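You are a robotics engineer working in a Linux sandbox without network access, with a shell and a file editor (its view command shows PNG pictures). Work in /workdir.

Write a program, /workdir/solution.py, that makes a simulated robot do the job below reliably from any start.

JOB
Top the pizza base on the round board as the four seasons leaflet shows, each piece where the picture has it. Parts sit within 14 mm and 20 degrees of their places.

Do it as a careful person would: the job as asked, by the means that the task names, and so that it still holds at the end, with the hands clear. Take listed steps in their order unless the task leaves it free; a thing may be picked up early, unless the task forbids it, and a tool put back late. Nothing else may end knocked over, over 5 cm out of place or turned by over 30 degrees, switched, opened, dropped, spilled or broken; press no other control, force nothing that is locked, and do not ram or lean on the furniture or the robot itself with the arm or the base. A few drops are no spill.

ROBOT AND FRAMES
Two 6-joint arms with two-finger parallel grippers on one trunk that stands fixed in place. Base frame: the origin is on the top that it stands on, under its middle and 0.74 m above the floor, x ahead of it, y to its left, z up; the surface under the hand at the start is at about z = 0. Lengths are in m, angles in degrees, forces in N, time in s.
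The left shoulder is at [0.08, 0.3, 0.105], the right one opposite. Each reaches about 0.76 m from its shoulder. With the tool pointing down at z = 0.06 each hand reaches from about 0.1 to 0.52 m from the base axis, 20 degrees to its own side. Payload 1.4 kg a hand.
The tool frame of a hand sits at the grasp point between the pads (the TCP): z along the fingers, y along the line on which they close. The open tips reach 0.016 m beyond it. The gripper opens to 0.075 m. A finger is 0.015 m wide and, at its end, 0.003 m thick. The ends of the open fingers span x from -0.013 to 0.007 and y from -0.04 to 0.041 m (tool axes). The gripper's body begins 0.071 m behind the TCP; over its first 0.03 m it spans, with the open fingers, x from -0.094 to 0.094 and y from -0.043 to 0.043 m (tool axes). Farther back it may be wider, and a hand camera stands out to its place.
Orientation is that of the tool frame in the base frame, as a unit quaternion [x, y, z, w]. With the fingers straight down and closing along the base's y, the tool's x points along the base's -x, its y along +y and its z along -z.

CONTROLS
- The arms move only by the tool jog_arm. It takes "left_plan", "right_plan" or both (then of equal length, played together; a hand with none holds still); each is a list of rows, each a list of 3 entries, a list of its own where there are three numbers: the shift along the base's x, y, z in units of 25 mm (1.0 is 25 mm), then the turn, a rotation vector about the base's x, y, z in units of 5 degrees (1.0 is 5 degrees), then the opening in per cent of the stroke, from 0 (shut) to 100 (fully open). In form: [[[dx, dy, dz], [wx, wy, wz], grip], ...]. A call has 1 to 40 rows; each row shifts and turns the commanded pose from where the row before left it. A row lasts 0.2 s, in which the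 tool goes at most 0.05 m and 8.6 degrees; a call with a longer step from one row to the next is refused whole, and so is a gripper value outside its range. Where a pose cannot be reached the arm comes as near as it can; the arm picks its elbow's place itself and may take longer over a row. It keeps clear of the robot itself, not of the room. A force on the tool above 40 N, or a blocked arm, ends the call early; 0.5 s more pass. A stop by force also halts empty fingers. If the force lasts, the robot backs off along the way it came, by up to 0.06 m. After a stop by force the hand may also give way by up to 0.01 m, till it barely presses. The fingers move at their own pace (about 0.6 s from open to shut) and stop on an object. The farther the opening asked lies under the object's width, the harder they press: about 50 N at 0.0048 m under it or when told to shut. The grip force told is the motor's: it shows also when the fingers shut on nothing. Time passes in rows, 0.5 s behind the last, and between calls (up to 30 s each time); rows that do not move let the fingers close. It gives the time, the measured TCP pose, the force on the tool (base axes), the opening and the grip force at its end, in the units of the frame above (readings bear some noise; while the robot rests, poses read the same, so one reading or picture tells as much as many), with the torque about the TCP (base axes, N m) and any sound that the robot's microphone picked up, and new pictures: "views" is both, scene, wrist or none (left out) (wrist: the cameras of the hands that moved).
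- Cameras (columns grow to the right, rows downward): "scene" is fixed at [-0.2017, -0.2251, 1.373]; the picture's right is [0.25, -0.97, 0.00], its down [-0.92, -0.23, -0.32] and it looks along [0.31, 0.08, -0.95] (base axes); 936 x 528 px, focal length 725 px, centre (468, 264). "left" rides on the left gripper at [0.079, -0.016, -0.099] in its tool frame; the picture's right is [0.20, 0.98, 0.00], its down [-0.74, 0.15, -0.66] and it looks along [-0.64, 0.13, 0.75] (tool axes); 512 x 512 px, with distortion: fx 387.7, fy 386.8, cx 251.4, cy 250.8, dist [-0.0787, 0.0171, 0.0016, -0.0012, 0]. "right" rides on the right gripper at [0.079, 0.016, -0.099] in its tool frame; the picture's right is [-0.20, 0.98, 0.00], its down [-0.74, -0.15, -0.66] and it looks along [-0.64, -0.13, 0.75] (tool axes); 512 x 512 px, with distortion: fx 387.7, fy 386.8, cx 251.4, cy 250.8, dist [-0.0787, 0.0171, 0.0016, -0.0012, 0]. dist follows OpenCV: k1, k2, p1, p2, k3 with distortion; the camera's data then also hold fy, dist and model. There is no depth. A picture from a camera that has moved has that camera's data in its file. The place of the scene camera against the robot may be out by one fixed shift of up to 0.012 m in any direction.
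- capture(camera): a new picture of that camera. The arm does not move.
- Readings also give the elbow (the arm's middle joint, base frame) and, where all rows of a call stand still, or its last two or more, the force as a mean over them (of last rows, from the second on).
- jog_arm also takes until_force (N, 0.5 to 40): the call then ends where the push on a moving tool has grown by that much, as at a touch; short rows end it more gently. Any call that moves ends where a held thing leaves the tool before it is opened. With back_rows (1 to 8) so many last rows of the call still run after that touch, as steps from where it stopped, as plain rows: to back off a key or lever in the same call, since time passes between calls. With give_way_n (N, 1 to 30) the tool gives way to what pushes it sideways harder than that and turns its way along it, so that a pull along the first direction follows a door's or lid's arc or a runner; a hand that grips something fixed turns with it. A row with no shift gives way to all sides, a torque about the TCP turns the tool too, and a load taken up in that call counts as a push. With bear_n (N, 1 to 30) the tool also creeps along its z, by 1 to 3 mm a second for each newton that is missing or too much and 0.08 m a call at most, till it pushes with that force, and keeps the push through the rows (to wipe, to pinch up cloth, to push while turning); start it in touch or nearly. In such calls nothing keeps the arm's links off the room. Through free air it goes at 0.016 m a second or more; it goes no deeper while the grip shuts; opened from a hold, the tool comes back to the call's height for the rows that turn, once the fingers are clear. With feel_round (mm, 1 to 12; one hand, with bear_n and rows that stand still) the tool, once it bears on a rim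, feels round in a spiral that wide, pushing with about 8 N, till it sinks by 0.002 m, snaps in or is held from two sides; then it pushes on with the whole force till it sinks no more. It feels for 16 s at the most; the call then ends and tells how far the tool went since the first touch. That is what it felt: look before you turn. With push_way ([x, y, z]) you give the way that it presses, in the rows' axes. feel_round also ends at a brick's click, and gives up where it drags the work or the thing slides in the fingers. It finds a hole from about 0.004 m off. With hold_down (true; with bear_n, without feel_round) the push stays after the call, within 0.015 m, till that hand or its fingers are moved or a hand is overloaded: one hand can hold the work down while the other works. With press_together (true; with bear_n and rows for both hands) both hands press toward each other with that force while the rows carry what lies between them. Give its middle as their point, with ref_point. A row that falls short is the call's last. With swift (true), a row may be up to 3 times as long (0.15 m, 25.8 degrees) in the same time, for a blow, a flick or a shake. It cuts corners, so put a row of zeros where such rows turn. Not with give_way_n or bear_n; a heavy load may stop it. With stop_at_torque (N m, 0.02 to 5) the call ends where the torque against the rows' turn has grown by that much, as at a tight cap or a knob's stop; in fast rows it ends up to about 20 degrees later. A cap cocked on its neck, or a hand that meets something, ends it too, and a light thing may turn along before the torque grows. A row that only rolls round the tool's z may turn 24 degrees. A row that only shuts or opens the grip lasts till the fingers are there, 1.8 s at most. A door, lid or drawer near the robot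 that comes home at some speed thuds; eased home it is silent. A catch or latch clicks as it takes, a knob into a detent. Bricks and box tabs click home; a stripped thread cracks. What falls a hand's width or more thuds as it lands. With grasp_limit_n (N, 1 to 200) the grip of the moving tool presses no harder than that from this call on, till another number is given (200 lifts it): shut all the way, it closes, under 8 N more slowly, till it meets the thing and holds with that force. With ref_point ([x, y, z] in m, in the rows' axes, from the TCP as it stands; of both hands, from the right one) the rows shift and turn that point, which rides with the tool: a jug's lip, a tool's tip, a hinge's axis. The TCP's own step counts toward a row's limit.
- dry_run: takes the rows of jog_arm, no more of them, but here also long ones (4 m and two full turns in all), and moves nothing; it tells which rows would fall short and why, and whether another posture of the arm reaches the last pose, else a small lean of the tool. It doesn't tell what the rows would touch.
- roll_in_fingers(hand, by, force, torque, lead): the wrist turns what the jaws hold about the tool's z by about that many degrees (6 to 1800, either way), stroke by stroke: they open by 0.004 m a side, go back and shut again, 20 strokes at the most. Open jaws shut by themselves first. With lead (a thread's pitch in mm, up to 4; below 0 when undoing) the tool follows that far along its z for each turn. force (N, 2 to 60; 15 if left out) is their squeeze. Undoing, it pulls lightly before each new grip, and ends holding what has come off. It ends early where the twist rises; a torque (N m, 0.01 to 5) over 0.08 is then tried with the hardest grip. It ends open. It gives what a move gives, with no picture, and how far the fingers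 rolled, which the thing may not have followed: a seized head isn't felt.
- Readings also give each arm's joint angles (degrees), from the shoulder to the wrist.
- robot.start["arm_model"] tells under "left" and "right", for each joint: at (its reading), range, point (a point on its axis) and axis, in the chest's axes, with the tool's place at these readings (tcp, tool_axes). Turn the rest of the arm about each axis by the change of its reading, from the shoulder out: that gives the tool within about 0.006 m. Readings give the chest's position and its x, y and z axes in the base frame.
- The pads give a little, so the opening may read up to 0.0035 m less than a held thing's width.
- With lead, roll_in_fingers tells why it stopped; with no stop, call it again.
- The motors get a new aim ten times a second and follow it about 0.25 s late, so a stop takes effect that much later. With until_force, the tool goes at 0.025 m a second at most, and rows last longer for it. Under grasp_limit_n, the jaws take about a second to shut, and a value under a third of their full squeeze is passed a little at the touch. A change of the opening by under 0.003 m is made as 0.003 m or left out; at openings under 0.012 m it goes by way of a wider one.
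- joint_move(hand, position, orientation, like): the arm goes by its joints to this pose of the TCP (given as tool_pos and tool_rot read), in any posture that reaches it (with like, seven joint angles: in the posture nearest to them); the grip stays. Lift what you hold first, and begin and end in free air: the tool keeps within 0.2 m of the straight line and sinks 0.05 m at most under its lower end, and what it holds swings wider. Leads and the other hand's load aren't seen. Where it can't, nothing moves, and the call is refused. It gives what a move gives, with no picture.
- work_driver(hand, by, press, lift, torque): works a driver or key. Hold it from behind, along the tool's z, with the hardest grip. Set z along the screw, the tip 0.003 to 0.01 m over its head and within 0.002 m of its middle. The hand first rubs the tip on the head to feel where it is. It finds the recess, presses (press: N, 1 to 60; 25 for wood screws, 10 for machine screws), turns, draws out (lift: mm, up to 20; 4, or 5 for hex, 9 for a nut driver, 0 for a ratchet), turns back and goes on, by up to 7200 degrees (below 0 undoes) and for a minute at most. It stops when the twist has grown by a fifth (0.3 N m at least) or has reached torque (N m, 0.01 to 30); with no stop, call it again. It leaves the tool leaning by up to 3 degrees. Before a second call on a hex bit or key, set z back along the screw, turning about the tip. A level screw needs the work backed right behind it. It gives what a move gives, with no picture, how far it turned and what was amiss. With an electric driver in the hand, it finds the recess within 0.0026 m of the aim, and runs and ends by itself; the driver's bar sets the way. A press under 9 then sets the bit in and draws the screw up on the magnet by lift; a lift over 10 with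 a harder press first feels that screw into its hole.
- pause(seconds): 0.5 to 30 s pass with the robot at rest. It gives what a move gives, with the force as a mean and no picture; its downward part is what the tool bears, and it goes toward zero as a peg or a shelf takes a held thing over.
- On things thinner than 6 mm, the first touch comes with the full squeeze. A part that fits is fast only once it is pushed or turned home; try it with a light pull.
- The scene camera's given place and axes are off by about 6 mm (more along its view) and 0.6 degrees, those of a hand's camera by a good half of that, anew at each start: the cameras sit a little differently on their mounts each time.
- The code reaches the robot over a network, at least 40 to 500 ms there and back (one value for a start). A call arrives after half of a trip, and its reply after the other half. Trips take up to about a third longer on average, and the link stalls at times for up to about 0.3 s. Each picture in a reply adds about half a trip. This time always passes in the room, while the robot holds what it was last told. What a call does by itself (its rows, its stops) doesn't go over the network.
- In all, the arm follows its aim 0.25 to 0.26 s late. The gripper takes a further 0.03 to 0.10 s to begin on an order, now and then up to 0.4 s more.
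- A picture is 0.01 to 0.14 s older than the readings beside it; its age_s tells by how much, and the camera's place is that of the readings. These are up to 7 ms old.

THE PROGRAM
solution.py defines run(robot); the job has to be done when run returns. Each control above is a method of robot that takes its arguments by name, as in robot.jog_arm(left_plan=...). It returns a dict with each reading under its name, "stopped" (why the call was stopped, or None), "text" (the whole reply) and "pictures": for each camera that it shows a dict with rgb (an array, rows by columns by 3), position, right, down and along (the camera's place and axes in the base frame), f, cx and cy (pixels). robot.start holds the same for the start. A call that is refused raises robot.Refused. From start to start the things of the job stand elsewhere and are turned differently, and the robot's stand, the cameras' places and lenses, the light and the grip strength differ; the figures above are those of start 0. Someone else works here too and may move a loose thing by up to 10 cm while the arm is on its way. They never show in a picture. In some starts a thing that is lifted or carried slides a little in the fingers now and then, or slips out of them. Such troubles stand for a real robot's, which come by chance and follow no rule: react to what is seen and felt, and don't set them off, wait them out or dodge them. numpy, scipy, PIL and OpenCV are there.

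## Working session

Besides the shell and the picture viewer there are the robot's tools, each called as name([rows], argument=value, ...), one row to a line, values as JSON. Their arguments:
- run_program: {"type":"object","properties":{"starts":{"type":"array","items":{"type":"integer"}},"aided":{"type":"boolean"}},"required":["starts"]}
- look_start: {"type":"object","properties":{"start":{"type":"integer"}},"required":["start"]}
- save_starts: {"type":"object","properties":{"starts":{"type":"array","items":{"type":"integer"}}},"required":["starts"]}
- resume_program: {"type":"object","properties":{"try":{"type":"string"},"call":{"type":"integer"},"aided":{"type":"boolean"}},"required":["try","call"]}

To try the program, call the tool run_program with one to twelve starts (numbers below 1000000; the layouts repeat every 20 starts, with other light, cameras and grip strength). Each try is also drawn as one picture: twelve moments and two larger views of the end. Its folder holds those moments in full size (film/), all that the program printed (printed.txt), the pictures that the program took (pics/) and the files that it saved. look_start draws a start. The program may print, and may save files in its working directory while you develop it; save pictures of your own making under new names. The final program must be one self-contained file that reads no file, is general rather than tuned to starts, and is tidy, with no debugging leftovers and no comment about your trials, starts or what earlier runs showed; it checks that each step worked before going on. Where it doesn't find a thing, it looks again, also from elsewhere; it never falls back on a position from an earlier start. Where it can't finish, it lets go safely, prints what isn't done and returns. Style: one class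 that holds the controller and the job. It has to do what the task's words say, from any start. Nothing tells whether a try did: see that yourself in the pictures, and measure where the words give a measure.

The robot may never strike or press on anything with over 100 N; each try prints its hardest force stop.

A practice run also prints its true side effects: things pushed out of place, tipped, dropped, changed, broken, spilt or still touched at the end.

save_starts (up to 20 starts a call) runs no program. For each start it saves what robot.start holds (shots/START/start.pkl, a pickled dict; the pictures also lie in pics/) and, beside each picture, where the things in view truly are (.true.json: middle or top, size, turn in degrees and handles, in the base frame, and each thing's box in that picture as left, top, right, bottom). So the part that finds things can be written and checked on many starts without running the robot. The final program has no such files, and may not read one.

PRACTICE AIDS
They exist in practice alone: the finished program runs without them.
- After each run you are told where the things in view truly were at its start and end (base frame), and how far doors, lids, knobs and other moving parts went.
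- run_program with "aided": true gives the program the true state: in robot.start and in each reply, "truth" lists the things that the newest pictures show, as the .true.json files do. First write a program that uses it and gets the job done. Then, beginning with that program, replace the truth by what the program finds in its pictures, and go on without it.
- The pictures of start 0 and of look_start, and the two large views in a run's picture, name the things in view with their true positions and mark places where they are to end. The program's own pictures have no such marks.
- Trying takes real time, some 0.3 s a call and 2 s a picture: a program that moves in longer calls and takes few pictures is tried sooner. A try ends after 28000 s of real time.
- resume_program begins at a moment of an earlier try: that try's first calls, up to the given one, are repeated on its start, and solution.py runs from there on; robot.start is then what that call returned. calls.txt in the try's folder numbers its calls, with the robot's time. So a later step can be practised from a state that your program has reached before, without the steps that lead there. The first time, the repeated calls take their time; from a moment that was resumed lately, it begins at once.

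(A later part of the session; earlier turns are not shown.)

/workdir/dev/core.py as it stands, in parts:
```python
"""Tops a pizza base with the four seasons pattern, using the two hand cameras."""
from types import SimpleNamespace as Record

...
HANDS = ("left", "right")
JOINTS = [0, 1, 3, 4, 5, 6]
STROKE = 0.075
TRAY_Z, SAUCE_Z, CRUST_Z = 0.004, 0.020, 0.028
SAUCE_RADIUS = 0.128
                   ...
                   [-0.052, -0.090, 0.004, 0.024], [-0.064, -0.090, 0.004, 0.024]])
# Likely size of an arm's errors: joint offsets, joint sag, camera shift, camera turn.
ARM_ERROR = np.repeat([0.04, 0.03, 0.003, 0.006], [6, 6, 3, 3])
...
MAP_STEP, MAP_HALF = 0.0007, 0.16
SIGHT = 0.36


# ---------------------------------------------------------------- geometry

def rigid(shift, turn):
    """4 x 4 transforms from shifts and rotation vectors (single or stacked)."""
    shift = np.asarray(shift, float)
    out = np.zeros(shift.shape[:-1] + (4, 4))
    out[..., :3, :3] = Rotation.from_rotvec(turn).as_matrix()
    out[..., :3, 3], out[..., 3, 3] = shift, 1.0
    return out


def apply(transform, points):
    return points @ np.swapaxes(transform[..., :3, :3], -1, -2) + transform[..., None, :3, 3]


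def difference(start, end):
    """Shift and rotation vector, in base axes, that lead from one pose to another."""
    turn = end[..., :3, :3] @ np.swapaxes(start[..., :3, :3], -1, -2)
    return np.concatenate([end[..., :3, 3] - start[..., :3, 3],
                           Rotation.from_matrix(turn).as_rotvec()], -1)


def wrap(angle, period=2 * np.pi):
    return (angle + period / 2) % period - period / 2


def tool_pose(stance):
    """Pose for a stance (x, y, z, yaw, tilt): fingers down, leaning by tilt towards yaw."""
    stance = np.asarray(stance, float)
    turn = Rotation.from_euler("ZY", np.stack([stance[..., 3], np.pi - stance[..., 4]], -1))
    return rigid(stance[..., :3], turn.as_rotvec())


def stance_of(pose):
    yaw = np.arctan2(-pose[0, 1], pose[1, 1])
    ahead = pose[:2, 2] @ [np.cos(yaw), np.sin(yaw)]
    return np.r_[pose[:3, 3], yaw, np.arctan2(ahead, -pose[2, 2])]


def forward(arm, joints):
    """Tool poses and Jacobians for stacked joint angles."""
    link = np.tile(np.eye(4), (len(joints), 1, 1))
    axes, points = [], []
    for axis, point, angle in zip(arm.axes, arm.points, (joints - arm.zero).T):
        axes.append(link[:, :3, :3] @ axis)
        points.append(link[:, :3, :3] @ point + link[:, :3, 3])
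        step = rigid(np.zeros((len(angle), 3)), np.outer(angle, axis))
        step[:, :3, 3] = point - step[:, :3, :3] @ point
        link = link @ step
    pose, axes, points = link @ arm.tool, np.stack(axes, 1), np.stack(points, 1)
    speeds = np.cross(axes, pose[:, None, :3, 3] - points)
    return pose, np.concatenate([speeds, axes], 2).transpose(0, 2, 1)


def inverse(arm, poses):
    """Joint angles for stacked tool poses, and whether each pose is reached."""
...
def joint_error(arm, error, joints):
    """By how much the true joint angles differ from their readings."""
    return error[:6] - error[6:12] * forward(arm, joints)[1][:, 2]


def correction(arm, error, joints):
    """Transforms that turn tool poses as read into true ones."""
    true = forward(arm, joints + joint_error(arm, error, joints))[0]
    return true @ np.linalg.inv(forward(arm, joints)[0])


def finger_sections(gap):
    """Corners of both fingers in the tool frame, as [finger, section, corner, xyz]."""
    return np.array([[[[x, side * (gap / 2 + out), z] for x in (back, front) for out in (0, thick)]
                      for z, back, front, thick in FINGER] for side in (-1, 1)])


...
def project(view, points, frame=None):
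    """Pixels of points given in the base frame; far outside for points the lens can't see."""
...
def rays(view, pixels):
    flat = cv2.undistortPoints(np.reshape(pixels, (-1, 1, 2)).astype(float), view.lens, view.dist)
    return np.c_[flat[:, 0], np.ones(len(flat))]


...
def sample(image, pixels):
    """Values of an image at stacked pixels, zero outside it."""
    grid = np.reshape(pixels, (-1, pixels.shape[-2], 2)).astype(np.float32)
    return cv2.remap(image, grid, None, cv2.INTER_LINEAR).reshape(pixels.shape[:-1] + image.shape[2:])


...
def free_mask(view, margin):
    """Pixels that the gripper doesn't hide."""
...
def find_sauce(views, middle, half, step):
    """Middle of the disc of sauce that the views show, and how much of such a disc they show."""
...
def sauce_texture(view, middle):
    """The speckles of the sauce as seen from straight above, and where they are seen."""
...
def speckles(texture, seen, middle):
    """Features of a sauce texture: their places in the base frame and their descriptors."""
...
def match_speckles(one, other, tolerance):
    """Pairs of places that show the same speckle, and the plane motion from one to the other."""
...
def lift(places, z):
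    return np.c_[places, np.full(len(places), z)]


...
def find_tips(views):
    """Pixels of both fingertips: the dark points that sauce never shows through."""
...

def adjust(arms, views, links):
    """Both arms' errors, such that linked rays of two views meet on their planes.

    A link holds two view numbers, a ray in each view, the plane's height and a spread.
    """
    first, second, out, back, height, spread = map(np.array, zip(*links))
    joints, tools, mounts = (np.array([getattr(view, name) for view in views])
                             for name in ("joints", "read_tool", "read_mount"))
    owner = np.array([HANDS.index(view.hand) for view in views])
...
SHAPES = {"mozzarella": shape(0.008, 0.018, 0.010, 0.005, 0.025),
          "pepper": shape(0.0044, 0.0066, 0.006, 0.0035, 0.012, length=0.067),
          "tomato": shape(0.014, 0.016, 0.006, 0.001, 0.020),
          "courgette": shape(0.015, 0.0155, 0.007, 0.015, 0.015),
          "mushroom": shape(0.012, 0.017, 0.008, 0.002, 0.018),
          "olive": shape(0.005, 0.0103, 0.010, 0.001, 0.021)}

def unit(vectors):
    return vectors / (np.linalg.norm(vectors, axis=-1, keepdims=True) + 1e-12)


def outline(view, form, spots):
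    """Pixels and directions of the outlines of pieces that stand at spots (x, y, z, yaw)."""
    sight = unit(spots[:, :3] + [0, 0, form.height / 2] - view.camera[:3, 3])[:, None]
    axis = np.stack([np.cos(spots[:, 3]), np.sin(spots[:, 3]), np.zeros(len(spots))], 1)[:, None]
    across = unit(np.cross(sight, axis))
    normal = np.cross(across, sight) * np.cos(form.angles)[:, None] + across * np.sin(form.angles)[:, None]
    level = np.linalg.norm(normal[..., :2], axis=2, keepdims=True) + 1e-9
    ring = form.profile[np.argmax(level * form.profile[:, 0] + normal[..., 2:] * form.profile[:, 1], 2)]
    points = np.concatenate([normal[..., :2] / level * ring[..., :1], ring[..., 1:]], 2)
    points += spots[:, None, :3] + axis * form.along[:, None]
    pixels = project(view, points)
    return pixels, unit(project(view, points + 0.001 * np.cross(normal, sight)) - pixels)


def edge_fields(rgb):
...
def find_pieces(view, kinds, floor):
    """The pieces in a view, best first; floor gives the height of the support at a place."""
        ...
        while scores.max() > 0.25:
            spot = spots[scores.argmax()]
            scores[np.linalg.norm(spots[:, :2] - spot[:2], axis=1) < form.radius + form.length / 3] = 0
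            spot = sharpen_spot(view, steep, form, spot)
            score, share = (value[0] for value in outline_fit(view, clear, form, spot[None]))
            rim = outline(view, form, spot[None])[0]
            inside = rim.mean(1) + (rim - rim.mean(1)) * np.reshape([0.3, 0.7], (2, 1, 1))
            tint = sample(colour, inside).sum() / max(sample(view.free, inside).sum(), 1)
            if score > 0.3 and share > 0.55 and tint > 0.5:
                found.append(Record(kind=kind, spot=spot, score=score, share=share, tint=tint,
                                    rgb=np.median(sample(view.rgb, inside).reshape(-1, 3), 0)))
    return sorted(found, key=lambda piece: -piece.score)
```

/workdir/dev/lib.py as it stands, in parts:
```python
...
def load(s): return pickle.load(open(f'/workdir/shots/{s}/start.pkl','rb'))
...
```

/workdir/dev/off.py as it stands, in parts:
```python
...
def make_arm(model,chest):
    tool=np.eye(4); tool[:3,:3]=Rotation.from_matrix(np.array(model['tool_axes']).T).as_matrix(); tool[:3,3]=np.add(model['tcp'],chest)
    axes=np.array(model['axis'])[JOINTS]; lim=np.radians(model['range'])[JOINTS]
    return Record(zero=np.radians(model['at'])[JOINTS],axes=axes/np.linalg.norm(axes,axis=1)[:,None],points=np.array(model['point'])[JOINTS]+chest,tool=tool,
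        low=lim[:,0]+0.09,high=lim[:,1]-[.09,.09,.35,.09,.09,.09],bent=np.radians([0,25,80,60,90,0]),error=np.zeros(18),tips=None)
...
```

```bash
cd /workdir/dev && python - <<'E'
s=open('core.py').read()
s=s.replace("SIGHT = 0.36\n",'''SIGHT = 0.36
BOARD_RADIUS, PIZZA_RADIUS = 0.165, 0.148
CARRY_Z = 0.054
GRIP_FORCE = 4.0
TILTS = np.radians([0, 5, 10, 15, 20, 25])

# The leaflet's steps in their order: kind, and x, y, yaw from the middle of the pizza.
TRIO = [(0.0424, 0.0424), (0.093, 0.046), (0.046, 0.093)]
QUARTET = [(0.0367, 0.0367), (0.078, 0.035), (0.035, 0.078), (0.077, 0.077)]
RECIPE = ([("mozzarella", 0.0, 0.0, 0.0)]
          + [("pepper", 0.0, y, np.pi / 2) for y in (-0.076, 0.076)]
          + [("pepper", x, 0.0, 0.0) for x in (0.076, -0.076)]
          + [("tomato", x, y, 0.0) for x, y in TRIO]
          + [("courgette", x, -y, 0.0) for x, y in TRIO]
          + [("mushroom", -x, y, 0.0) for x, y in TRIO]
          + [("olive", -x, -y, 0.0) for x, y in QUARTET])
''')
s=s.replace('''def forward(arm, joints):''','''def make_arm(model, chest):
    """Kinematics of an arm, with joint ranges that leave room for its errors."""
    axes, limits = np.array(model["axis"])[JOINTS], np.radians(model["range"])[JOINTS]
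    turn = Rotation.from_matrix(np.transpose(model["tool_axes"])).as_rotvec()
    return Record(axes=unit(axes), points=np.array(model["point"])[JOINTS] + chest,
                  zero=np.radians(model["at"])[JOINTS], tool=rigid(np.add(model["tcp"], chest), turn),
                  low=limits[:, 0] + 0.09, high=limits[:, 1] - [0.09, 0.09, 0.35, 0.09, 0.09, 0.09],
                  bent=np.radians([0, 25, 80, 60, 90, 0]), error=np.zeros(len(ARM_ERROR)),
                  tips=None, opening=STROKE, held=None)


def forward(arm, joints):''')
s=s.replace('''def unit(vectors):
    return vectors / (np.linalg.norm(vectors, axis=-1, keepdims=True) + 1e-12)


''','')
s=s.replace('''def wrap(''','''def unit(vectors):
    return vectors / (np.linalg.norm(vectors, axis=-1, keepdims=True) + 1e-12)


def heading(angle):
    return np.stack([np.cos(angle), np.sin(angle)], -1)


def bearing(way):
    return np.arctan2(way[..., 1], way[..., 0])


def distance(one, other):
    """Distance as seen from above."""
    return np.linalg.norm(one[..., :2] - other[..., :2], axis=-1)


def wrap(''')
s+='''

def piece_distance(piece, points):
    """Level distance of points from the side of a piece."""
    form, axis = SHAPES[piece.kind], heading(piece.spot[3])
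    along = np.clip((points[..., :2] - piece.spot[:2]) @ axis, -form.length / 2, form.length / 2)
    return distance(points, piece.spot[:2] + along[..., None] * axis) - form.radius


def grip_stance(kind, spot, yaw, tilt):
    """Stances that put the pads at the widest part of a piece, the tips just off its support."""
    widest = SHAPES[kind].widest
    z = max(0.0025, widest - 0.006) + 0.016 * np.cos(tilt) + 0.003 * np.sin(tilt)
    ahead = (z - widest) * np.tan(tilt) + 0.002 / np.cos(tilt)
    yaw, tilt, z, ahead = np.broadcast_arrays(yaw, tilt, z, ahead)
    place = spot[:2] - heading(yaw) * ahead[..., None]
    return np.concatenate([place, np.stack([spot[2] + z, yaw, tilt], -1)], -1)


def raised(stance, height):
    return stance + np.array([0, 0, height, 0, 0])


# ---------------------------------------------------------------- the job

class PizzaTopper:
    """Calibrates both arms on the pizza, then brings piece after piece to its place."""

    def __init__(self, robot):
        self.robot, self.reading = robot, robot.start
        self.arms = {hand: make_arm(robot.start["arm_model"][hand], robot.start["chest position"])
                     for hand in HANDS}
        self.middle, self.turn = None, 0.0
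        self.leaflet_x = np.inf
        self.sauce = None
        self.pieces = []

    # ------------------------------------------------------------ moving

    def read_pose(self, hand):
        turn = Rotation.from_quat(self.reading[hand + "_tool_rot"]).as_rotvec()
        return rigid(self.reading[hand + "_tool_pos"], turn)

    def read_joints(self, hand):
        return np.radians(self.reading[hand + "_joint angles"])[JOINTS]

    def gap(self, hand):
        return self.reading[hand + "_finger_gap"]

    def stance(self, hand):
        """Where the tool truly is."""
        arm = self.arms[hand]
        return stance_of(correction(arm, arm.error, self.read_joints(hand)[None])[0] @ self.read_pose(hand))

    def jog(self, hand, steps, **options):
        """Runs steps of shift and turn, then lets the arm settle; False if it was stopped."""
        grip = 100 * min(self.arms[hand].opening / STROKE, 1.0)
        rows = [[(step[:3] / 0.025).tolist(), (np.degrees(step[3:]) / 5).tolist(), grip]
                for step in np.vstack([steps, np.zeros((2, 6))])]
        self.reading = self.robot.jog_arm(**{hand + "_plan": rows}, **options)
        return not self.reading["stopped"]

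    def reachable(self, hand, stances):
        """Which stances the arm reaches, with the gripper's body clear of the leaflet."""
        poses = tool_pose(stances)
        body = apply(poses, BODY)
        clear = (body[..., 0] - 0.5 * body[..., 2]).max(1) < self.leaflet_x
        return inverse(self.arms[hand], poses)[1] & clear

    def within_reach(self, hand, stances):
        """The stances, drawn in towards the arm's foot (or out from it) as far as is needed."""
        stances, foot = np.array(stances), self.arms[hand].points[0]
        ways = unit(stances[:, :2] - foot[:2]) * np.where(distance(stances, foot) > 0.25, -1, 1)[:, None]
        out = np.ones(len(stances), bool)
        for _ in range(40):
            out[out] = ~self.reachable(hand, stances[out])
            if not out.any():
                break
            stances[out, :2] += 0.008 * ways[out]
        return stances

    def move(self, hand, goal, pace=0.03, **options):
        """Swings the tool round the arm's foot to a stance, going by pace (m) a row at most."""
        arm, foot = self.arms[hand], self.arms[hand].points[0, :2]
        ends = np.array([self.stance(hand), goal])
        swing = bearing(ends[:, :2] - foot)
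        polar = np.c_[distance(ends, foot), swing, ends[:, 2], wrap(ends[:, 3] - swing), ends[:, 4]]
        change = polar[1] - polar[0]
        length = np.linalg.norm(change[:3] * [1, polar[:, 0].max(), 1])
        turn = np.hypot(change[1] + change[3], change[4])
        count = int(np.clip(np.ceil(max(length / pace, turn / np.radians(7.5))), 1, 38))
        path = polar[0] + np.linspace(0, 1, count + 1)[1:, None] * change
        path = np.c_[foot + path[:, :1] * heading(path[:, 1]), path[:, 2], path[:, 1] + path[:, 3], path[:, 4]]
        if distance(*ends) > 0.03 and count > 1:
            path[:-1] = self.within_reach(hand, path[:-1])
        poses = tool_pose(path)
        joints = inverse(arm, poses)[0]
        joints -= joint_error(arm, arm.error, joints)
        poses = np.linalg.inv(correction(arm, arm.error, joints)) @ poses
        steps = difference(np.concatenate([self.read_pose(hand)[None], poses[:-1]]), poses)
        parts = np.ceil(np.linalg.norm(steps.reshape(-1, 2, 3), axis=2) / [0.048, 0.148]).max(1).clip(1)
        steps = np.repeat(steps / parts[:, None], parts.astype(int), 0)
        return all(self.jog(hand, steps[first:first + 38], **options) for first in range(0, len(steps), 38))

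    def lower(self, hand, goal):
        """Comes down to a stance in stages, each of which makes up for the lag of the last."""
        for height in (0.012, 0.003):
            if not self.move(hand, raised(goal, height), 0.012):
                return False
        for _ in range(3):
            if not self.move(hand, goal):
                return False
            miss = self.stance(hand) - goal
            if abs(miss[2]) < 0.0008 and np.hypot(*miss[:2]) < 0.002:
                break
        return True

    def rise(self, hand):
        """Goes straight up till the fingertips, or the piece in them, clear all toppings."""
        stance = self.stance(hand)
        return stance[2] > CARRY_Z + 0.015 or self.move(hand, raised(stance, CARRY_Z + 0.02 - stance[2]), 0.012)

    def set_fingers(self, hand, opening):
        self.arms[hand].opening = opening
        return self.jog(hand, np.zeros((1, 6)), grasp_limit_n=GRIP_FORCE)

    def park(self, hand):
        """Takes a hand out of the other's way, to its own side."""
        foot = self.arms[hand].points[0]
        swing = np.sign(foot[1]) * np.radians(15)
        goal = np.r_[foot[:2] + 0.2 * heading(swing), 0.12, swing, np.radians(10)]
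        if distance(self.stance(hand), goal) > 0.03:
            self.rise(hand)
            self.move(hand, goal)

    def take_over(self, hand):
        self.park(HANDS[1 - HANDS.index(hand)])
        self.rise(hand)

    # ------------------------------------------------------------ looking

    def picture(self, hand):
        """A picture of the hand's camera, with all that is needed to measure in it."""
        self.reading = self.robot.capture(camera=hand)
        shot, tool = self.reading["pictures"][hand], self.read_pose(hand)
        axes = np.transpose([shot["right"], shot["down"], shot["along"]])
        camera = rigid(shot["position"], Rotation.from_matrix(axes).as_rotvec())
        view = Record(hand=hand, rgb=cv2.GaussianBlur(shot["rgb"].astype(np.float32), (0, 0), 0.8),
                      lens=np.array([[shot["f"], 0, shot["cx"]], [0, shot["fy"], shot["cy"]], [0, 0, 1]]),
                      dist=np.array(shot["dist"], float), gap=self.gap(hand), joints=self.read_joints(hand),
                      read_tool=tool, read_mount=np.linalg.inv(tool) @ camera)
        return self.correct_view(view)

    def correct_view(self, view):
        arm = self.arms[view.hand]
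        view.mount = view.read_mount @ rigid(arm.error[12:15], arm.error[15:])
        view.camera = correction(arm, arm.error, view.joints[None])[0] @ view.read_tool @ view.mount
        view.free = free_mask(view, 5 if arm.error.any() else 20)
        return view

    def go_and_see(self, hand, point, height=0.11, turn=0.0, tilt=15.0):
        """Looks at a point of the table, turned by some degrees from the arm's own direction."""
        yaw = bearing(point - self.arms[hand].points[0, :2]) + np.radians(turn)
        place = point - heading(yaw) * height * np.tan(np.radians(tilt + 8))
        self.arms[hand].opening = STROKE
        self.move(hand, self.within_reach(hand, [np.r_[place, height, yaw, np.radians(tilt)]])[0])
        return self.picture(hand)

    def floor(self, points):
        return np.where(distance(points, self.middle) < PIZZA_RADIUS, SAUCE_Z, TRAY_Z)

    def find_pizza(self):
        """Sweeps the table, from its middle outwards, till a disc of sauce shows."""
        for hand in HANDS[::-1]:
            self.take_over(hand)
            foot, views = self.arms[hand].points[0], []
            for reach in (0.4, 0.25):
                for swing in np.radians([35, 10, 60, -15, -40]) * -np.sign(foot[1]):
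                    views.append(self.go_and_see(hand, foot[:2] + reach * heading(swing), 0.13, tilt=20))
                    middle, share = find_sauce(views, (0.35, 0.0), 0.6, 0.005)
                    if share > 0.55:
                        self.middle, self.leaflet_x = middle, middle[0] + PIZZA_RADIUS - 0.01
                        return
        raise RuntimeError("no pizza base was found")

    def calibrate(self):
        """Finds each arm's errors from overlapping pictures of the pizza and of the trays."""
        views = []
        for hand in HANDS[::-1]:
            self.take_over(hand)
            foot = self.arms[hand].points[0]
            side, inward = np.sign(foot[1]), unit(foot[:2] - self.middle)
            own = [self.go_and_see(hand, self.middle + back * inward, height, turn * side, tilt)
                   for back, height, turn, tilt in PIZZA_LOOKS]
            tips = find_tips(own)
            self.arms[hand].tips = None if tips is None else Record(view=own[0], pixels=tips)
            views += own + [self.go_and_see(hand, self.middle + [x, y * side], height, turn * side, tilt)
                            for x, y, height, turn, tilt in TRAY_LOOKS]
        links = sauce_links(views, self.middle)
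        self.fit_arms(views, links)
        self.fit_arms(views, links + piece_links(views, self.floor))
        self.middle = find_sauce(views, self.middle, 0.2, 0.001)[0]
        textures, seen = np.sum([sauce_texture(view, self.middle) for view in views], 0)
        self.sauce = speckles(textures / np.maximum(seen, 1), seen, np.zeros(2))
        for view in views:
            self.note_pieces(view)

    def fit_arms(self, views, links):
        errors, cameras = adjust(self.arms, views, links)
        for hand, error in zip(HANDS, errors):
            self.arms[hand].error = error
        for view, camera in zip(views, cameras):
            self.correct_view(view).camera = camera

    def follow_pizza(self, view):
        """Finds the pizza anew by its speckles; what lies on it goes along."""
        match = match_speckles(self.sauce, speckles(*sauce_texture(view, self.middle), self.middle), 0.002)
        if match is None:
            return
        middle, turn = match[2][:, 2], bearing(match[2][:, 0])
        for piece in self.pieces:
            if distance(piece.spot, self.middle) < PIZZA_RADIUS:
                out = piece.spot[:2] - self.middle
                piece.spot[:2] = middle + np.hypot(*out) * heading(bearing(out) + turn - self.turn)
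                piece.spot[3] += turn - self.turn
        self.middle, self.turn = middle, turn

    def note_pieces(self, view):
        """Brings the list of pieces up to date with a view."""
        found = find_pieces(view, SHAPES, self.floor)
        for piece in list(self.pieces):
            if not any(piece_distance(piece, new.spot) < 0.006 for new in found) and in_plain_sight(view, piece):
                self.pieces.remove(piece)
        for new in found:
            old = [piece for piece in self.pieces if piece_distance(piece, new.spot) < 0.006]
            if not old:
                self.pieces.append(new)
            elif new.range < max(old[0].range, 0.21):
                vars(old[0]).update(vars(new))

    def look(self, hand):
        view = self.picture(hand)
        if distance(self.stance(hand), self.middle) < 0.2:
            self.follow_pizza(view)
        if self.arms[hand].held is None:
            self.note_pieces(view)

    # ------------------------------------------------------------ planning

    def place_of(self, step):
        """The spot that a step of the recipe names, as the pizza now lies."""
        _, x, y, yaw = step
        place = self.middle + x * heading(self.turn) + y * heading(self.turn + np.pi / 2)
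        return np.r_[place, SAUCE_Z, yaw + self.turn]

    def clearance(self, stances, gap, ignored):
        """Least room between the gripper and the crust or any other piece."""
        corners = finger_sections(gap)
        corners = np.concatenate([corners[:, :3], (corners[:, :2] + corners[:, 1:3]) / 2], 1)
        points = apply(tool_pose(stances), np.vstack([corners.reshape(-1, 3), BODY]))
        beside_crust = np.abs(distance(points, self.middle) - (SAUCE_RADIUS + BOARD_RADIUS) / 2)
        room = np.maximum(beside_crust - (BOARD_RADIUS - SAUCE_RADIUS) / 2, points[..., 2] - CRUST_Z)
        for piece in self.pieces:
            if piece is not ignored:
                above = points[..., 2] - piece.spot[2] - SHAPES[piece.kind].height
                room = np.minimum(room, np.maximum(piece_distance(piece, points), above))
        return room.min(1)

    def grips(self, hand, piece, spot):
        """For each tilt, the cost and the yaw of the best way to hold a piece at a spot."""
        form, swing = SHAPES[piece.kind], bearing(spot[:2] - self.arms[hand].points[0, :2])
        yaws = spot[3] + np.array([0, np.pi]) if form.length else swing + np.radians(np.arange(-105, 106, 15))
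        stances = grip_stance(piece.kind, spot, yaws, TILTS[:, None]).reshape(-1, 5)
        room = self.clearance(stances, 2 * form.radius + 0.01, piece)
        cost = (stances[:, 4] / 0.3) ** 2 + wrap(stances[:, 3] - swing) ** 2 + 6 * np.exp(-room / 0.004)
        able = self.reachable(hand, stances) & self.reachable(hand, raised(stances, CARRY_Z - spot[2]))
        cost = np.where(able, cost, np.inf).reshape(len(TILTS), -1)
        return cost.min(1), yaws[cost.argmin(1)]

    def best_carry(self, piece, start, end):
        """The hand, tilt and yaws that best bring a piece from one spot to another."""
        options = []
        for hand in HANDS:
            (first, take), (second, put) = (self.grips(hand, piece, spot) for spot in (start, end))
            best = np.argmin(first + second)
            options.append(Record(cost=first[best] + second[best], hand=hand, tilt=TILTS[best],
                                  take=take[best], put=put[best], piece=piece))
        return min(options, key=lambda option: option.cost)

    # ------------------------------------------------------------ handling

    def holds(self, hand):
        return abs(self.gap(hand) - 2 * SHAPES[self.arms[hand].held].radius) < 0.007

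    def pick(self, carry):
        """Takes a piece up; False if it isn't there or doesn't stay in the fingers."""
        hand, piece, arm = carry.hand, carry.piece, self.arms[carry.hand]
        form, planned = SHAPES[piece.kind], piece.spot.copy()
        self.take_over(hand)
        arm.opening = 2 * form.radius + 0.014
        self.move(hand, raised(grip_stance(piece.kind, planned, carry.take, carry.tilt), CARRY_Z - planned[2]))
        self.look(hand)
        if not any(other is piece for other in self.pieces) or distance(piece.spot, planned) > 0.012:
            return False
        yaw = carry.take + (wrap(piece.spot[3] - planned[3], np.pi) if form.length else 0)
        self.lower(hand, grip_stance(piece.kind, piece.spot, yaw, carry.tilt))
        self.picture(hand)
        self.set_fingers(hand, 0.0)
        self.picture(hand)
        arm.held = piece.kind
        self.pieces = [other for other in self.pieces if other is not piece]
        return self.holds(hand) and self.rise(hand) and self.holds(hand)

    def put(self, carry, where):
        """Sets the held piece down on the spot that where() gives."""
        hand, kind, spot = carry.hand, carry.piece.kind, where()
        self.picture(hand)
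        self.move(hand, raised(grip_stance(kind, spot, carry.put, carry.tilt), CARRY_Z - spot[2]))
        if not self.holds(hand):
            return False
        self.look(hand)
        self.lower(hand, grip_stance(kind, where(), carry.put + where()[3] - spot[3], carry.tilt))
        self.picture(hand)
        return True

    def let_go(self, hand):
        arm = self.arms[hand]
        if arm.held:
            self.set_fingers(hand, 2 * SHAPES[arm.held].radius + 0.009)
            arm.held = None
        self.rise(hand)
'''
s=s.replace('''# Likely size of an arm's errors''','''BODY = np.array([[x, y, -0.071] for x in (-0.094, 0.05, 0.094) for y in (-0.043, 0.0, 0.043)])
# Likely size of an arm's errors''')
s=s.replace('''# The leaflet's steps''','''# Looks at the pizza: aim short of its middle, height, turn towards the own side, tilt.
PIZZA_LOOKS = [(0.00, 0.10, -70, 15), (0.02, 0.08, -30, 5), (0.06, 0.16, 0, 20), (0.02, 0.08, 0, 25),
               (0.10, 0.10, 0, 28), (0.04, 0.09, 30, 0), (0.00, 0.10, 70, 15)]
# Looks beside the board: x and outward y from the pizza's middle, height, turn, tilt.
TRAY_LOOKS = [(0.00, 0.17, 0.12, 60, 20), (-0.10, 0.22, 0.12, 10, 10), (0.04, 0.25, 0.10, -10, 20),
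              (0.04, 0.40, 0.11, 0, 15), (-0.03, 0.33, 0.09, -40, 5), (-0.10, 0.40, 0.14, 0, 5),
              (-0.13, 0.31, 0.09, 0, 15)]

# The leaflet's steps''')
s=s.replace('''def adjust(arms''','''def sauce_links(views, middle):
    """Links for adjust from speckles of the sauce that two views share."""
    features = [speckles(*sauce_texture(view, middle), middle) for view in views]
    links = []
    for pair in combinations(range(len(views)), 2):
        match = match_speckles(*(features[number] for number in pair), 0.006)
        if match is not None:
            some = np.linspace(0, len(match[0]) - 1, 12).astype(int)
            out, back = (rays(views[number], project(views[number], lift(places[some], SAUCE_Z)))
                         for number, places in zip(pair, match))
            links += [(*pair, *both, SAUCE_Z, 0.004) for both in zip(out, back)]
    return links


def adjust(arms''')
s=s.replace("from types import","from itertools import combinations\nfrom types import")
s=s.replace('''            if score > 0.3 and share > 0.55 and tint > 0.5:
                found.append(Record(kind=kind, spot=spot, score=score, share=share, tint=tint,
                                    rgb=np.median(sample(view.rgb, inside).reshape(-1, 3), 0)))
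    return sorted(found, key=lambda piece: -piece.score)
''','''            if score > 0.6 and share > 0.7 and tint > 0.7:
                found.append(Record(kind=kind, spot=spot, score=score + 0.3 * tint,
                                    range=np.linalg.norm(spot[:3] - view.camera[:3, 3])))
    distinct = []
    for piece in sorted(found, key=lambda piece: -piece.score):
        if all(piece_distance(other, piece.spot) > 0.006 for other in distinct):
            distinct.append(piece)
    return distinct


def in_plain_sight(view, piece):
    rim = outline(view, SHAPES[piece.kind], piece.spot[None])[0]
    return np.linalg.norm(piece.spot[:3] - view.camera[:3, 3]) < 0.22 and sample(view.free, rim).mean() > 0.9


def piece_links(views, floor):
    """Links for adjust from pieces that two views share."""
    found = [find_pieces(view, SHAPES, floor) for view in views]
    links = []
    for pair in combinations(range(len(views)), 2):
        for both in product(*(found[number] for number in pair)):
            if both[0].kind == both[1].kind and distance(both[0].spot, both[1].spot) < 0.02:
                z = both[0].spot[2] + SHAPES[both[0].kind].height / 2
                out, back = (rays(views[number], project(views[number], lift(piece.spot[None, :2], z)))[0]
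                             for number, piece in zip(pair, both))
                links.append((*pair, out, back, z, 0.005))
    return links
''').replace("import combinations","import combinations, product")
open('core.py','w').write(s)
E
cat > rec.py <<'E'
"""dev: records calls"""
import pickle, time, numpy as np
class Rec:
    def __init__(s,robot):
        s.r=robot; s.start=robot.start; s.Refused=robot.Refused; s.log=[('start',{},s.strip(robot.start))]; s.npic=0; s.f=open('dev.txt','w')
    def strip(s,r):
        d=dict(r); d['pictures']={k:{a:b for a,b in p.items() if a!='rgb'} for k,p in r.get('pictures',{}).items()}; return d
    def __getattr__(s,n):
        def call(**k):
            r=getattr(s.r,n)(**k); d=s.strip(r)
            if d['pictures']: s.npic+=1; d['npic']=s.npic
            s.log.append((n,k,d))
            if r.get('stopped'): s.say('STOPPED',r['stopped'])
            return r
        return call
    def say(s,*a): print(len(s.log)-1,*a,file=s.f,flush=True)
    def save(s,**extra): pickle.dump(dict(log=s.log,**extra),open('log.pkl','wb'))
E
cat > tail1.py <<'E'

import sys, time, traceback
sys.path.insert(0,'/workdir/dev')
from rec import Rec
np.set_printoptions(linewidth=200,suppress=True,precision=2)
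def run(robot):
    r=Rec(robot); J=PizzaTopper(r); say=r.say
    try:
        t=time.time()
        J.find_pizza(); say('pizza',J.middle*1e3)
        J.calibrate(); say('cal',J.middle*1e3,len(J.sauce.places),time.time()-t)
        for h in HANDS: x=J.arms[h].error; say(h,np.degrees(x[:6]),np.degrees(x[6:12]),x[12:15]*1e3,np.degrees(x[15:]))
        T=r.start['truth']
        for p in J.pieces:
            tt=min(T,key=lambda t:distance(np.array(t['centre']),p.spot))
            say(p.kind,p.spot[:3]*1e3,round(p.score,2),round(p.range,2),tt['name'],(p.spot[:2]-tt['centre'][:2])*1e3)
        # touch tests
        for h in HANDS:
            J.take_over(h); side=1 if h=='left' else -1
            m=[p.spot for p in J.pieces if p.kind==('mushroom' if h=='left' else 'olive')]; m.sort(key=lambda s:s[1])
            m2=[p.spot for p in J.pieces if p.kind==('tomato' if h=='left' else 'mozzarella')]
            for name,pt,fz in (('tray',(np.mean(m,0)+np.mean(m2,0))[:2]/2,TRAY_Z),('sauce',J.middle+[-.05,.05*side],SAUCE_Z)):
                yaw=bearing(pt-J.arms[h].points[0,:2]); tilt=np.radians(15); J.arms[h].opening=0.02
                low=0.016*np.cos(tilt)+0.003*np.sin(tilt)
                g=np.r_[pt,fz+low+0.005,yaw,tilt]
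                J.move(h,raised(g,0.045)); J.lower(h,g)
                out=[]
                for k in range(12):
                    J.jog(h,np.array([[0,0,-0.001,0,0,0]])); out.append(((J.stance(h)[2]-low-fz)*1e3,J.reading[h+'_force'][2]))
                    if out[-1][1]-out[0][1]>8: break
                say('touch',h,name,'\n',np.array(out).T)
                J.picture(h); J.rise(h)
        for step in RECIPE:
            free=[p for p in J.pieces if p.kind==step[0] and distance(p.spot,J.middle)>0.15]
            if not free: say('none',step); continue
            c=min((J.best_carry(p,p.spot,J.place_of(step)) for p in free),key=lambda c:c.cost)
            say(step[0],c.hand,round(c.cost,1),np.degrees([c.tilt,c.take,c.put]))
            if not np.isfinite(c.cost): continue
            ok=J.pick(c); say('  pick',ok,J.gap(c.hand),J.reading[c.hand+'_gripper_force'])
            if ok: ok=J.put(c,lambda:J.place_of(step)); say('  put',ok,J.gap(c.hand),J.reading[c.hand+'_force'])
            J.let_go(c.hand); J.look(c.hand)
            w=J.place_of(step); n=[p for p in J.pieces if distance(p.spot,w)<0.03]
            say('  seen',[(p.kind,(p.spot-w)[:2]*1e3,round(p.score,2)) for p in n],'pizza',J.middle*1e3,round(np.degrees(J.turn),1),[(t['name'][:4],(np.array(t['centre'])-w[:3])*1e3,t['tilt'],t['foot_top_z']) for t in J.reading.get('truth',[]) if distance(np.array(t['centre']),w)<0.025])
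        for h in HANDS: J.park(h)
    except Exception: say(traceback.format_exc())
    r.save(errors={h:J.arms[h].error for h in HANDS},middle=J.middle)
E
cat core.py tail1.py > ../solution.py && python -c "
import sys; sys.path.insert(0,'/workdir'); import solution"
```

```text
(no output)
```

run_program(starts=[0,18], aided=true)

```text
start 0: the program ran to its end; ended at 5 s after 3 calls; force stops 0; side effects: none; picture: runs/006_start0/film.png
truly, at the start (base frame, m): mozzarella ball middle [0.199, -0.42, 0.017], turned -91.0 degrees; yellow pepper strip middle [0.21, 0.273, 0.01], turned -90.0 degrees; yellow pepper strip middle [0.21, 0.157, 0.01], turned -90.0 degrees; yellow pepper strip middle [0.265, 0.273, 0.01], turned -90.0 degrees; yellow pepper strip middle [0.265, 0.157, 0.01], turned -90.0 degrees; tomato half middle [0.425, 0.29, 0.014], turned -90.0 degrees; tomato half middle [0.425, 0.215, 0.014], turned -90.0 degrees; tomato half middle [0.425, 0.14, 0.014], turned -90.0 degrees; courgette round middle [0.39, -0.347, 0.012], turned -91.0 degrees; courgette round middle [0.389, -0.422, 0.012], turned -91.0 degrees; courgette round middle [0.388, -0.497, 0.012], turned -91.0 degrees; mushroom cap middle [0.345, 0.29, 0.013], turned -90.0 degrees; mushroom cap middle [0.345, 0.215, 0.013], turned -90.0 degrees; mushroom cap middle [0.345, 0.14, 0.013], turned -90.0 degrees; black olive middle [0.29, -0.392, 0.015], turned -91.0 degrees; black olive middle [0.289, -0.45, 0.015], turned -91.0 degrees
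truly, at the end (base frame, m): mozzarella ball middle [0.199, -0.42, 0.017], turned -91.0 degrees; yellow pepper strip middle [0.21, 0.273, 0.01], turned -90.0 degrees; yellow pepper strip middle [0.21, 0.157, 0.01], turned -90.0 degrees; yellow pepper strip middle [0.265, 0.273, 0.01], turned -90.0 degrees; yellow pepper strip middle [0.265, 0.157, 0.01], turned -90.0 degrees; tomato half middle [0.425, 0.29, 0.014], turned -90.0 degrees; tomato half middle [0.425, 0.215, 0.014], turned -90.0 degrees; tomato half middle [0.425, 0.14, 0.014], turned -90.0 degrees; courgette round middle [0.39, -0.347, 0.012], turned -91.0 degrees; courgette round middle [0.389, -0.422, 0.012], turned -91.0 degrees; courgette round middle [0.388, -0.497, 0.012], turned -91.0 degrees; mushroom cap middle [0.345, 0.29, 0.013], turned -90.0 degrees; mushroom cap middle [0.345, 0.215, 0.013], turned -90.0 degrees; mushroom cap middle [0.345, 0.14, 0.013], turned -90.0 degrees; black olive middle [0.29, -0.392, 0.015], turned -91.0 degrees; black olive middle [0.289, -0.45, 0.015], turned -91.0 degrees

start 18: the program ran to its end; ended at 5 s after 3 calls; force stops 0; side effects: none; picture: runs/006_start18/film.png
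truly, at the start (base frame, m): mozzarella ball middle [0.261, -0.285, 0.017], turned -84.0 degrees; yellow pepper strip middle [0.257, 0.457, 0.01], turned -89.0 degrees; yellow pepper strip middle [0.258, 0.341, 0.01], turned -89.0 degrees; yellow pepper strip middle [0.312, 0.457, 0.01], turned -89.0 degrees; yellow pepper strip middle [0.313, 0.341, 0.01], turned -89.0 degrees; tomato half middle [0.472, 0.476, 0.014], turned -89.0 degrees; tomato half middle [0.472, 0.401, 0.014], turned -89.0 degrees; tomato half middle [0.473, 0.326, 0.014], turned -89.0 degrees; courgette round middle [0.442, -0.19, 0.012], turned -84.0 degrees; courgette round middle [0.45, -0.265, 0.012], turned -84.0 degrees; courgette round middle [0.458, -0.339, 0.012], turned -84.0 degrees; mushroom cap middle [0.392, 0.475, 0.013], turned -89.0 degrees; mushroom cap middle [0.392, 0.4, 0.013], turned -89.0 degrees; mushroom cap middle [0.393, 0.325, 0.013], turned -89.0 degrees; black olive middle [0.342, -0.189, 0.015], turned -84.0 degrees; black olive middle [0.348, -0.246, 0.015], turned -84.0 degrees
truly, at the end (base frame, m): mozzarella ball middle [0.261, -0.285, 0.017], turned -84.0 degrees; yellow pepper strip middle [0.257, 0.457, 0.01], turned -89.0 degrees; yellow pepper strip middle [0.258, 0.341, 0.01], turned -89.0 degrees; yellow pepper strip middle [0.312, 0.457, 0.01], turned -89.0 degrees; yellow pepper strip middle [0.313, 0.341, 0.01], turned -89.0 degrees; tomato half middle [0.472, 0.476, 0.014], turned -89.0 degrees; tomato half middle [0.472, 0.401, 0.014], turned -89.0 degrees; tomato half middle [0.473, 0.326, 0.014], turned -89.0 degrees; courgette round middle [0.442, -0.19, 0.012], turned -84.0 degrees; courgette round middle [0.45, -0.265, 0.012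], turned -84.0 degrees; courgette round middle [0.458, -0.339, 0.012], turned -84.0 degrees; mushroom cap middle [0.392, 0.475, 0.013], turned -89.0 degrees; mushroom cap middle [0.392, 0.4, 0.013], turned -89.0 degrees; mushroom cap middle [0.393, 0.325, 0.013], turned -89.0 degrees; black olive middle [0.342, -0.189, 0.015], turned -84.0 degrees; black olive middle [0.348, -0.246, 0.015], turned -84.0 degrees
```

```bash
cd /workdir && cat runs/006_start0/dev.txt; python - <<'E'
import pickle
L=pickle.load(open('/workdir/runs/006_start0/log.pkl','rb'))['log']
for n,k,d in L: print(n,list(d.keys()) if n=='capture' else '', d['text'][:600] if n=='capture' else '', d['pictures'] if n=='capture' else '')
E
```

```text
3 Traceback (most recent call last):
  File "solution.py", line 843, in run
    J.find_pizza(); say('pizza',J.middle*1e3)
    ~~~~~~~~~~~~^^
  File "solution.py", line 681, in find_pizza
    views.append(self.go_and_see(hand, foot[:2] + reach * heading(swing), 0.13, tilt=20))
                 ~~~~~~~~~~~~~~~^^^^^^^^^^^^^^^^^^^^^^^^^^^^^^^^^^^^^^^^^^^^^^^^^^^^^^^^
  File "solution.py", line 669, in go_and_see
    return self.picture(hand)
           ~~~~~~~~~~~~^^^^^^
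  File "solution.py", line 647, in picture
    shot, tool = self.reading["pictures"][hand], self.read_pose(hand)
                                                 ~~~~~~~~~~~~~~^^^^^^
  File "solution.py", line 543, in read_pose
    turn = Rotation.from_quat(self.reading[hand + "_tool_rot"]).as_rotvec()
                              ~~~~~~~~~~~~^^^^^^^^^^^^^^^^^^^^
KeyError: 'right_tool_rot'

start   
jog_arm   
jog_arm   
capture ['stopped', 'text', 'taken', 'truth', 'pictures', 'npic'] taken {'right': {'position': array([ 0.2337, -0.1585,  0.1974]), 'right': array([-0.4013,  0.9131,  0.0717]), 'down': array([0.4809, 0.1434, 0.8649]), 'along': array([ 0.7796,  0.3816, -0.4967]), 'f': 387.7, 'cx': 251.4, 'cy': 250.8, 'fy': 386.8, 'dist': array([-0.0787,  0.0171,  0.0016, -0.0012,  0.    ]), 'model': 'radial', 'age_s': 0.048}}
```

```bash
cd /workdir/dev && python - <<'E'
s=open('core.py').read()
s=s.replace('''        self.reading = self.robot.capture(camera=hand)
        shot, tool = self.reading["pictures"][hand], self.read_pose(hand)
''','''        shot, tool = self.robot.capture(camera=hand)["pictures"][hand], self.read_pose(hand)
''')
open('core.py','w').write(s)
s=open('tail1.py').read()
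s=s.replace("J.reading.get('truth',[])","r.log[-1][2].get('truth',[])")
open('tail1.py','w').write(s)
E
wc core.py; cat core.py tail1.py > ../solution.py
```

```text
  832  4776 40555 core.py
```

run_program(starts=[0], aided=true)

```text
start 0: the program ran to its end; ended at 639 s after 469 calls; force stops 0; side effects: none; picture: runs/007_start0/film.png
truly, at the start (base frame, m): mozzarella ball middle [0.199, -0.42, 0.017], turned -91.0 degrees; yellow pepper strip middle [0.21, 0.273, 0.01], turned -90.0 degrees; yellow pepper strip middle [0.21, 0.157, 0.01], turned -90.0 degrees; yellow pepper strip middle [0.265, 0.273, 0.01], turned -90.0 degrees; yellow pepper strip middle [0.265, 0.157, 0.01], turned -90.0 degrees; tomato half middle [0.425, 0.29, 0.014], turned -90.0 degrees; tomato half middle [0.425, 0.215, 0.014], turned -90.0 degrees; tomato half middle [0.425, 0.14, 0.014], turned -90.0 degrees; courgette round middle [0.39, -0.347, 0.012], turned -91.0 degrees; courgette round middle [0.389, -0.422, 0.012], turned -91.0 degrees; courgette round middle [0.388, -0.497, 0.012], turned -91.0 degrees; mushroom cap middle [0.345, 0.29, 0.013], turned -90.0 degrees; mushroom cap middle [0.345, 0.215, 0.013], turned -90.0 degrees; mushroom cap middle [0.345, 0.14, 0.013], turned -90.0 degrees; black olive middle [0.29, -0.392, 0.015], turned -91.0 degrees; black olive middle [0.289, -0.45, 0.015], turned -91.0 degrees
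truly, at the end (base frame, m): mozzarella ball middle [0.341, -0.101, 0.03], turned -15.0 degrees; yellow pepper strip middle [0.265, -0.102, 0.023], turned 2.0 degrees; yellow pepper strip middle [0.344, -0.184, 0.023], turned -88.0 degrees; yellow pepper strip middle [0.265, 0.273, 0.01], turned -90.0 degrees; yellow pepper strip middle [0.34, -0.021, 0.023], turned -88.0 degrees; tomato half middle [0.384, -0.055, 0.027], turned -135.0 degrees; tomato half middle [0.434, -0.049, 0.027], turned -89.0 degrees; tomato half middle [0.386, -0.002, 0.027], turned -170.0 degrees; courgette round middle [0.437, -0.143, 0.025], turned -105.0 degrees; courgette round middle [0.393, -0.192, 0.025], turned -128.0 degrees; courgette round middle [0.386, -0.142, 0.025], turned -49.0 degrees; mushroom cap middle [0.298, -0.057, 0.026], turned -142.0 degrees; mushroom cap middle [0.295, -0.008, 0.026], turned -141.0 degrees; mushroom cap middle [0.247, -0.057, 0.026], turned -93.0 degrees; black olive middle [0.263, -0.139, 0.028], turned -58.0 degrees; black olive middle [0.265, -0.184, 0.028], turned -10.0 degrees
```

```bash
cd /workdir; cat runs/007_start0/dev.txt
```

```text
3 pizza [355. -90.]
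60 cal [ 346. -108.] 856 87.67045307159424
60 left [ 1.35 -0.58 -0.47 -2.94 -0.61  1.65] [ 0.    2.31  0.31  0.22  0.23 -0.  ] [ 1.64 -1.96 -1.18] [0.25 0.15 0.09]
60 right [-1.26 -1.31  0.79 -0.12  1.11  3.23] [-0.    1.74 -0.02  0.77 -0.01  0.  ] [-0.81 -0.99  2.83] [ 0.49 -0.08  0.15]
60 courgette [ 388.06 -355.14    4.  ] 1.13 0.23 courgette round [-1.94 -8.14]
60 olive [ 289.09 -339.04    4.  ] 1.05 0.21 black olive [-0.91 52.96]
60 mozzarella [ 196.48 -423.81    4.  ] 1.18 0.21 mozzarella ball [-2.52 -3.81]
60 courgette [ 385.29 -430.15    4.  ] 1.17 0.21 courgette round [-3.71 -8.15]
60 olive [ 283.05 -514.83    4.  ] 1.09 0.21 black olive [ -5.95 -64.83]
60 olive [ 287.36 -397.14    4.  ] 1.11 0.19 black olive [-2.64 -5.14]
60 courgette [ 382.79 -505.51    4.  ] 1.17 0.23 courgette round [-5.21 -8.51]
60 olive [ 285.31 -455.84    4.  ] 1.06 0.19 black olive [-3.69 -5.84]
60 mushroom [357.81 130.76   4.  ] 1.18 0.21 mushroom cap [12.81 -9.24]
60 tomato [436.45 129.33   4.  ] 1.19 0.26 tomato half [ 11.45 -10.67]
60 pepper [277.16 151.15   4.  ] 1.18 0.24 yellow pepper strip [12.16 -5.85]
60 mushroom [359.7  206.77   4.  ] 1.21 0.19 mushroom cap [14.7  -8.23]
60 pepper [222.19 152.02   4.  ] 1.21 0.22 yellow pepper strip [12.19 -4.98]
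60 tomato [438.63 204.16   4.  ] 1.21 0.25 tomato half [ 13.63 -10.84]
60 tomato [439.99 279.63   4.  ] 1.21 0.26 tomato half [ 14.99 -10.37]
60 mushroom [361.34 281.62   4.  ] 1.19 0.21 mushroom cap [16.34 -8.38]
60 pepper [280.16 267.43   4.  ] 1.16 0.25 yellow pepper strip [15.16 -5.57]
60 pepper [225.23 268.8    4.  ] 1.19 0.21 yellow pepper strip [15.23 -4.2 ]
73 touch left tray 
 [[ 4.11  3.21  2.1   0.79  0.01 -0.39 -0.9  -0.89 -1.1 ]
 [ 0.7   0.4   0.    0.4   1.2   4.    6.8   7.3   9.5 ]]
91 touch left sauce 
 [[ 2.9   2.4   2.01  2.01 -0.09 -0.68 -1.05 -1.78 -1.98 -2.34 -2.44 -3.01]
 [ 0.4   0.1   0.9  -0.5  -0.5   1.7   3.1   5.8   6.1   7.9   7.6   9.  ]]
105 touch right tray 
 [[ 3.93  3.53  3.04  1.75  1.45  1.05]
 [ 0.7   1.2   1.8   2.    7.3  13.  ]]
121 touch right sauce 
 [[ 4.14  2.85  1.45  0.95 -0.14 -1.13 -1.84 -2.03 -2.13 -2.53]
 [ 1.1   0.9   0.2   0.1   0.7   2.    2.9   5.9   4.7  10.3 ]]
123 mozzarella right 0.0 [  0.   -42.21  33.87]
132   pick True 0.0348 3.3
139   put True 0.0348 [-1.8, -1.9, 0.4]
142   seen [('mozzarella', array([-0.4 , -0.06]), np.float64(1.19))] pizza [ 345.95 -107.1 ] 0.0 [('mozz', array([-4.95,  6.1 , 10.  ]), 0, [0.017, 0.042])]
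142 pepper right 2.2 [10.   88.85 90.01]
153   pick True 0.0127 6.4
160   put True 0.0127 [-1.0, 0.7, 0.6]
163   seen [('pepper', array([-0.3 , -7.32]), np.float64(1.06))] pizza [ 345.38 -107.24] 0.2 [('yell', array([-1.67, -0.76,  3.  ]), 0, [0.017, 0.029])]
163 pepper left 1.7 [  5.   268.74 270.22]
173   pick True 0.0127 5.4
180   put True 0.0127 [-0.5, -0.5, 0.6]
183   seen [('pepper', array([0.81, 4.15]), np.float64(1.13))] pizza [ 346.33 -108.58] 0.0 [('yell', array([-6.32, 11.58,  3.  ]), 0, [0.017, 0.029])]
183 pepper left inf [  0.   268.86   0.01]
183 pepper left 3.4 [  5.   268.6    0.01]
194   pick True 0.0127 5.0
201   put True 0.0127 [2.7, -3.7, 0.1]
204   seen [('pepper', array([-0.99,  1.73]), np.float64(1.15))] pizza [ 344.25 -109.62] -0.2 [('yell', array([-3.25,  7.34,  3.  ]), 0, [0.017, 0.029])]
204 tomato left 1.7 [ 15.    -3.07 -48.34]
213   pick True 0.0308 5.6
220   put True 0.0308 [-0.3, 1.6, -0.5]
223   seen [('tomato', array([0.2 , 2.29]), np.float64(1.09))] pizza [ 346.08 -108.9 ] 0.1 [('toma', array([-4.4 , 11.42,  7.  ]), 0, [0.017, 0.037])]
223 tomato left 5.3 [ 20.   -14.1  -13.74]
232   pick True 0.0305 3.2
240   put True 0.0305 [3.5, -2.7, 0.6]
243   seen [('tomato', array([-1.83,  1.89]), np.float64(1.01))] pizza [ 348.06 -109.47] 0.1 [('toma', array([-7.  , 14.35,  7.  ]), 0, [0.017, 0.037])]
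243 tomato left 1.8 [   5.    -24.32 -103.46]
254   pick True 0.0302 5.3
262   put True 0.0302 [2.1, -1.3, -0.3]
265   seen [('tomato', array([0.87, 2.66]), np.float64(1.09))] pizza [ 345.69 -108.22] 0.0 [('toma', array([-5.66, 13.21,  7.  ]), 0, [0.017, 0.037])]
265 courgette right 0.2 [  0.   -32.48   9.48]
275   pick True 0.0308 3.3
282   put True 0.0308 [-0.5, -1.6, 0.3]
285   seen [('courgette', array([-0.51,  0.82]), np.float64(1.18))] pizza [ 346.85 -107.85] -0.1 [('cour', array([-3.19,  8.31,  5.  ]), 0, [0.017, 0.032])]
285 courgette right 1.1 [  0.    -9.54 -23.97]
294   pick True 0.03 6.6
302   put True 0.03 [0.7, -0.2, 0.5]
305   seen [('courgette', array([-2.22,  1.99]), np.float64(1.18))] pizza [ 347.93 -107.72] 0.0 [('cour', array([-3.94, 10.71,  5.  ]), 0, [0.017, 0.032])]
305 courgette right 2.1 [  0.   -21.86 -58.44]
314   pick True 0.0305 5.6
323   put True 0.0305 [2.0, -0.1, 0.7]
326   seen [('courgette', array([-0.42,  2.16]), np.float64(1.16))] pizza [ 347.93 -107.72] 0.0 [('cour', array([-0.94,  8.71,  5.  ]), 0, [0.017, 0.032])]
326 mushroom left 1.0 [  5.    -3.49 -56.09]
336   pick True 0.0308 6.1
343   put True 0.0308 [-0.9, 0.7, 0.1]
346   seen [('mushroom', array([0.46, 2.72]), np.float64(1.17))] pizza [ 345.17 -109.  ] -0.1 [('mush', array([-4.81,  9.55,  6.  ]), 0, [0.017, 0.035])]
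346 mushroom left 1.0 [  0.   -29.61 -32.09]
357   pick True 0.03 5.8
365   put True 0.03 [-0.8, 0.2, -1.1]
368   seen [('mushroom', array([-0.53,  0.98]), np.float64(1.13))] pizza [ 346.45 -108.36] 0.1 [('mush', array([-6.39,  5.47,  6.  ]), 0, [0.017, 0.035])]
368 mushroom left 0.5 [  0.   -17.22 -67.69]
377   pick True 0.0308 4.4
386   put True 0.0308 [0.1, 0.7, -0.9]
389   seen [('mushroom', array([1.8 , 0.87]), np.float64(1.21))] pizza [ 345.09 -108.92] -0.1 [('mush', array([-4.27,  7.83,  6.  ]), 0, [0.017, 0.035])]
389 olive right 0.7 [  0.   -43.92  61.88]
399   pick True 0.0197 6.3
406   put True 0.0197 [0.0, -0.3, 1.0]
409   seen [('olive', array([0.35, 0.12]), np.float64(1.03))] pizza [ 345.03 -106.66] 0.3 []
409 olive right 0.9 [ 0.   -9.67 22.33]
418   pick True 0.0197 5.6
425   put True 0.0197 [-0.1, -0.5, 1.3]
428   seen [] pizza [ 344.33 -107.11] 0.1 [('blac', array([-3.38,  3.21,  8.  ]), 0, [0.017, 0.038])]
428 olive right 0.6 [  0.   -34.54   9.72]
437   pick True 0.0197 4.7
444   put True 0.0197 [0.0, 0.2, 2.2]
447   seen [] pizza [ 345.51 -108.72] -0.0 []
447 olive right 1.1 [  0.   -23.06  58.73]
458   pick True 0.0197 3.8
465   put True 0.0197 [-1.3, -1.3, -0.5]
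468   seen [('olive', array([-1.01, -2.02]), np.float64(0.99))] pizza [ 344.7  -108.28] 0.0 [('blac', array([-2.76,  1.34,  8.  ]), 0, [0.017, 0.038])]
```

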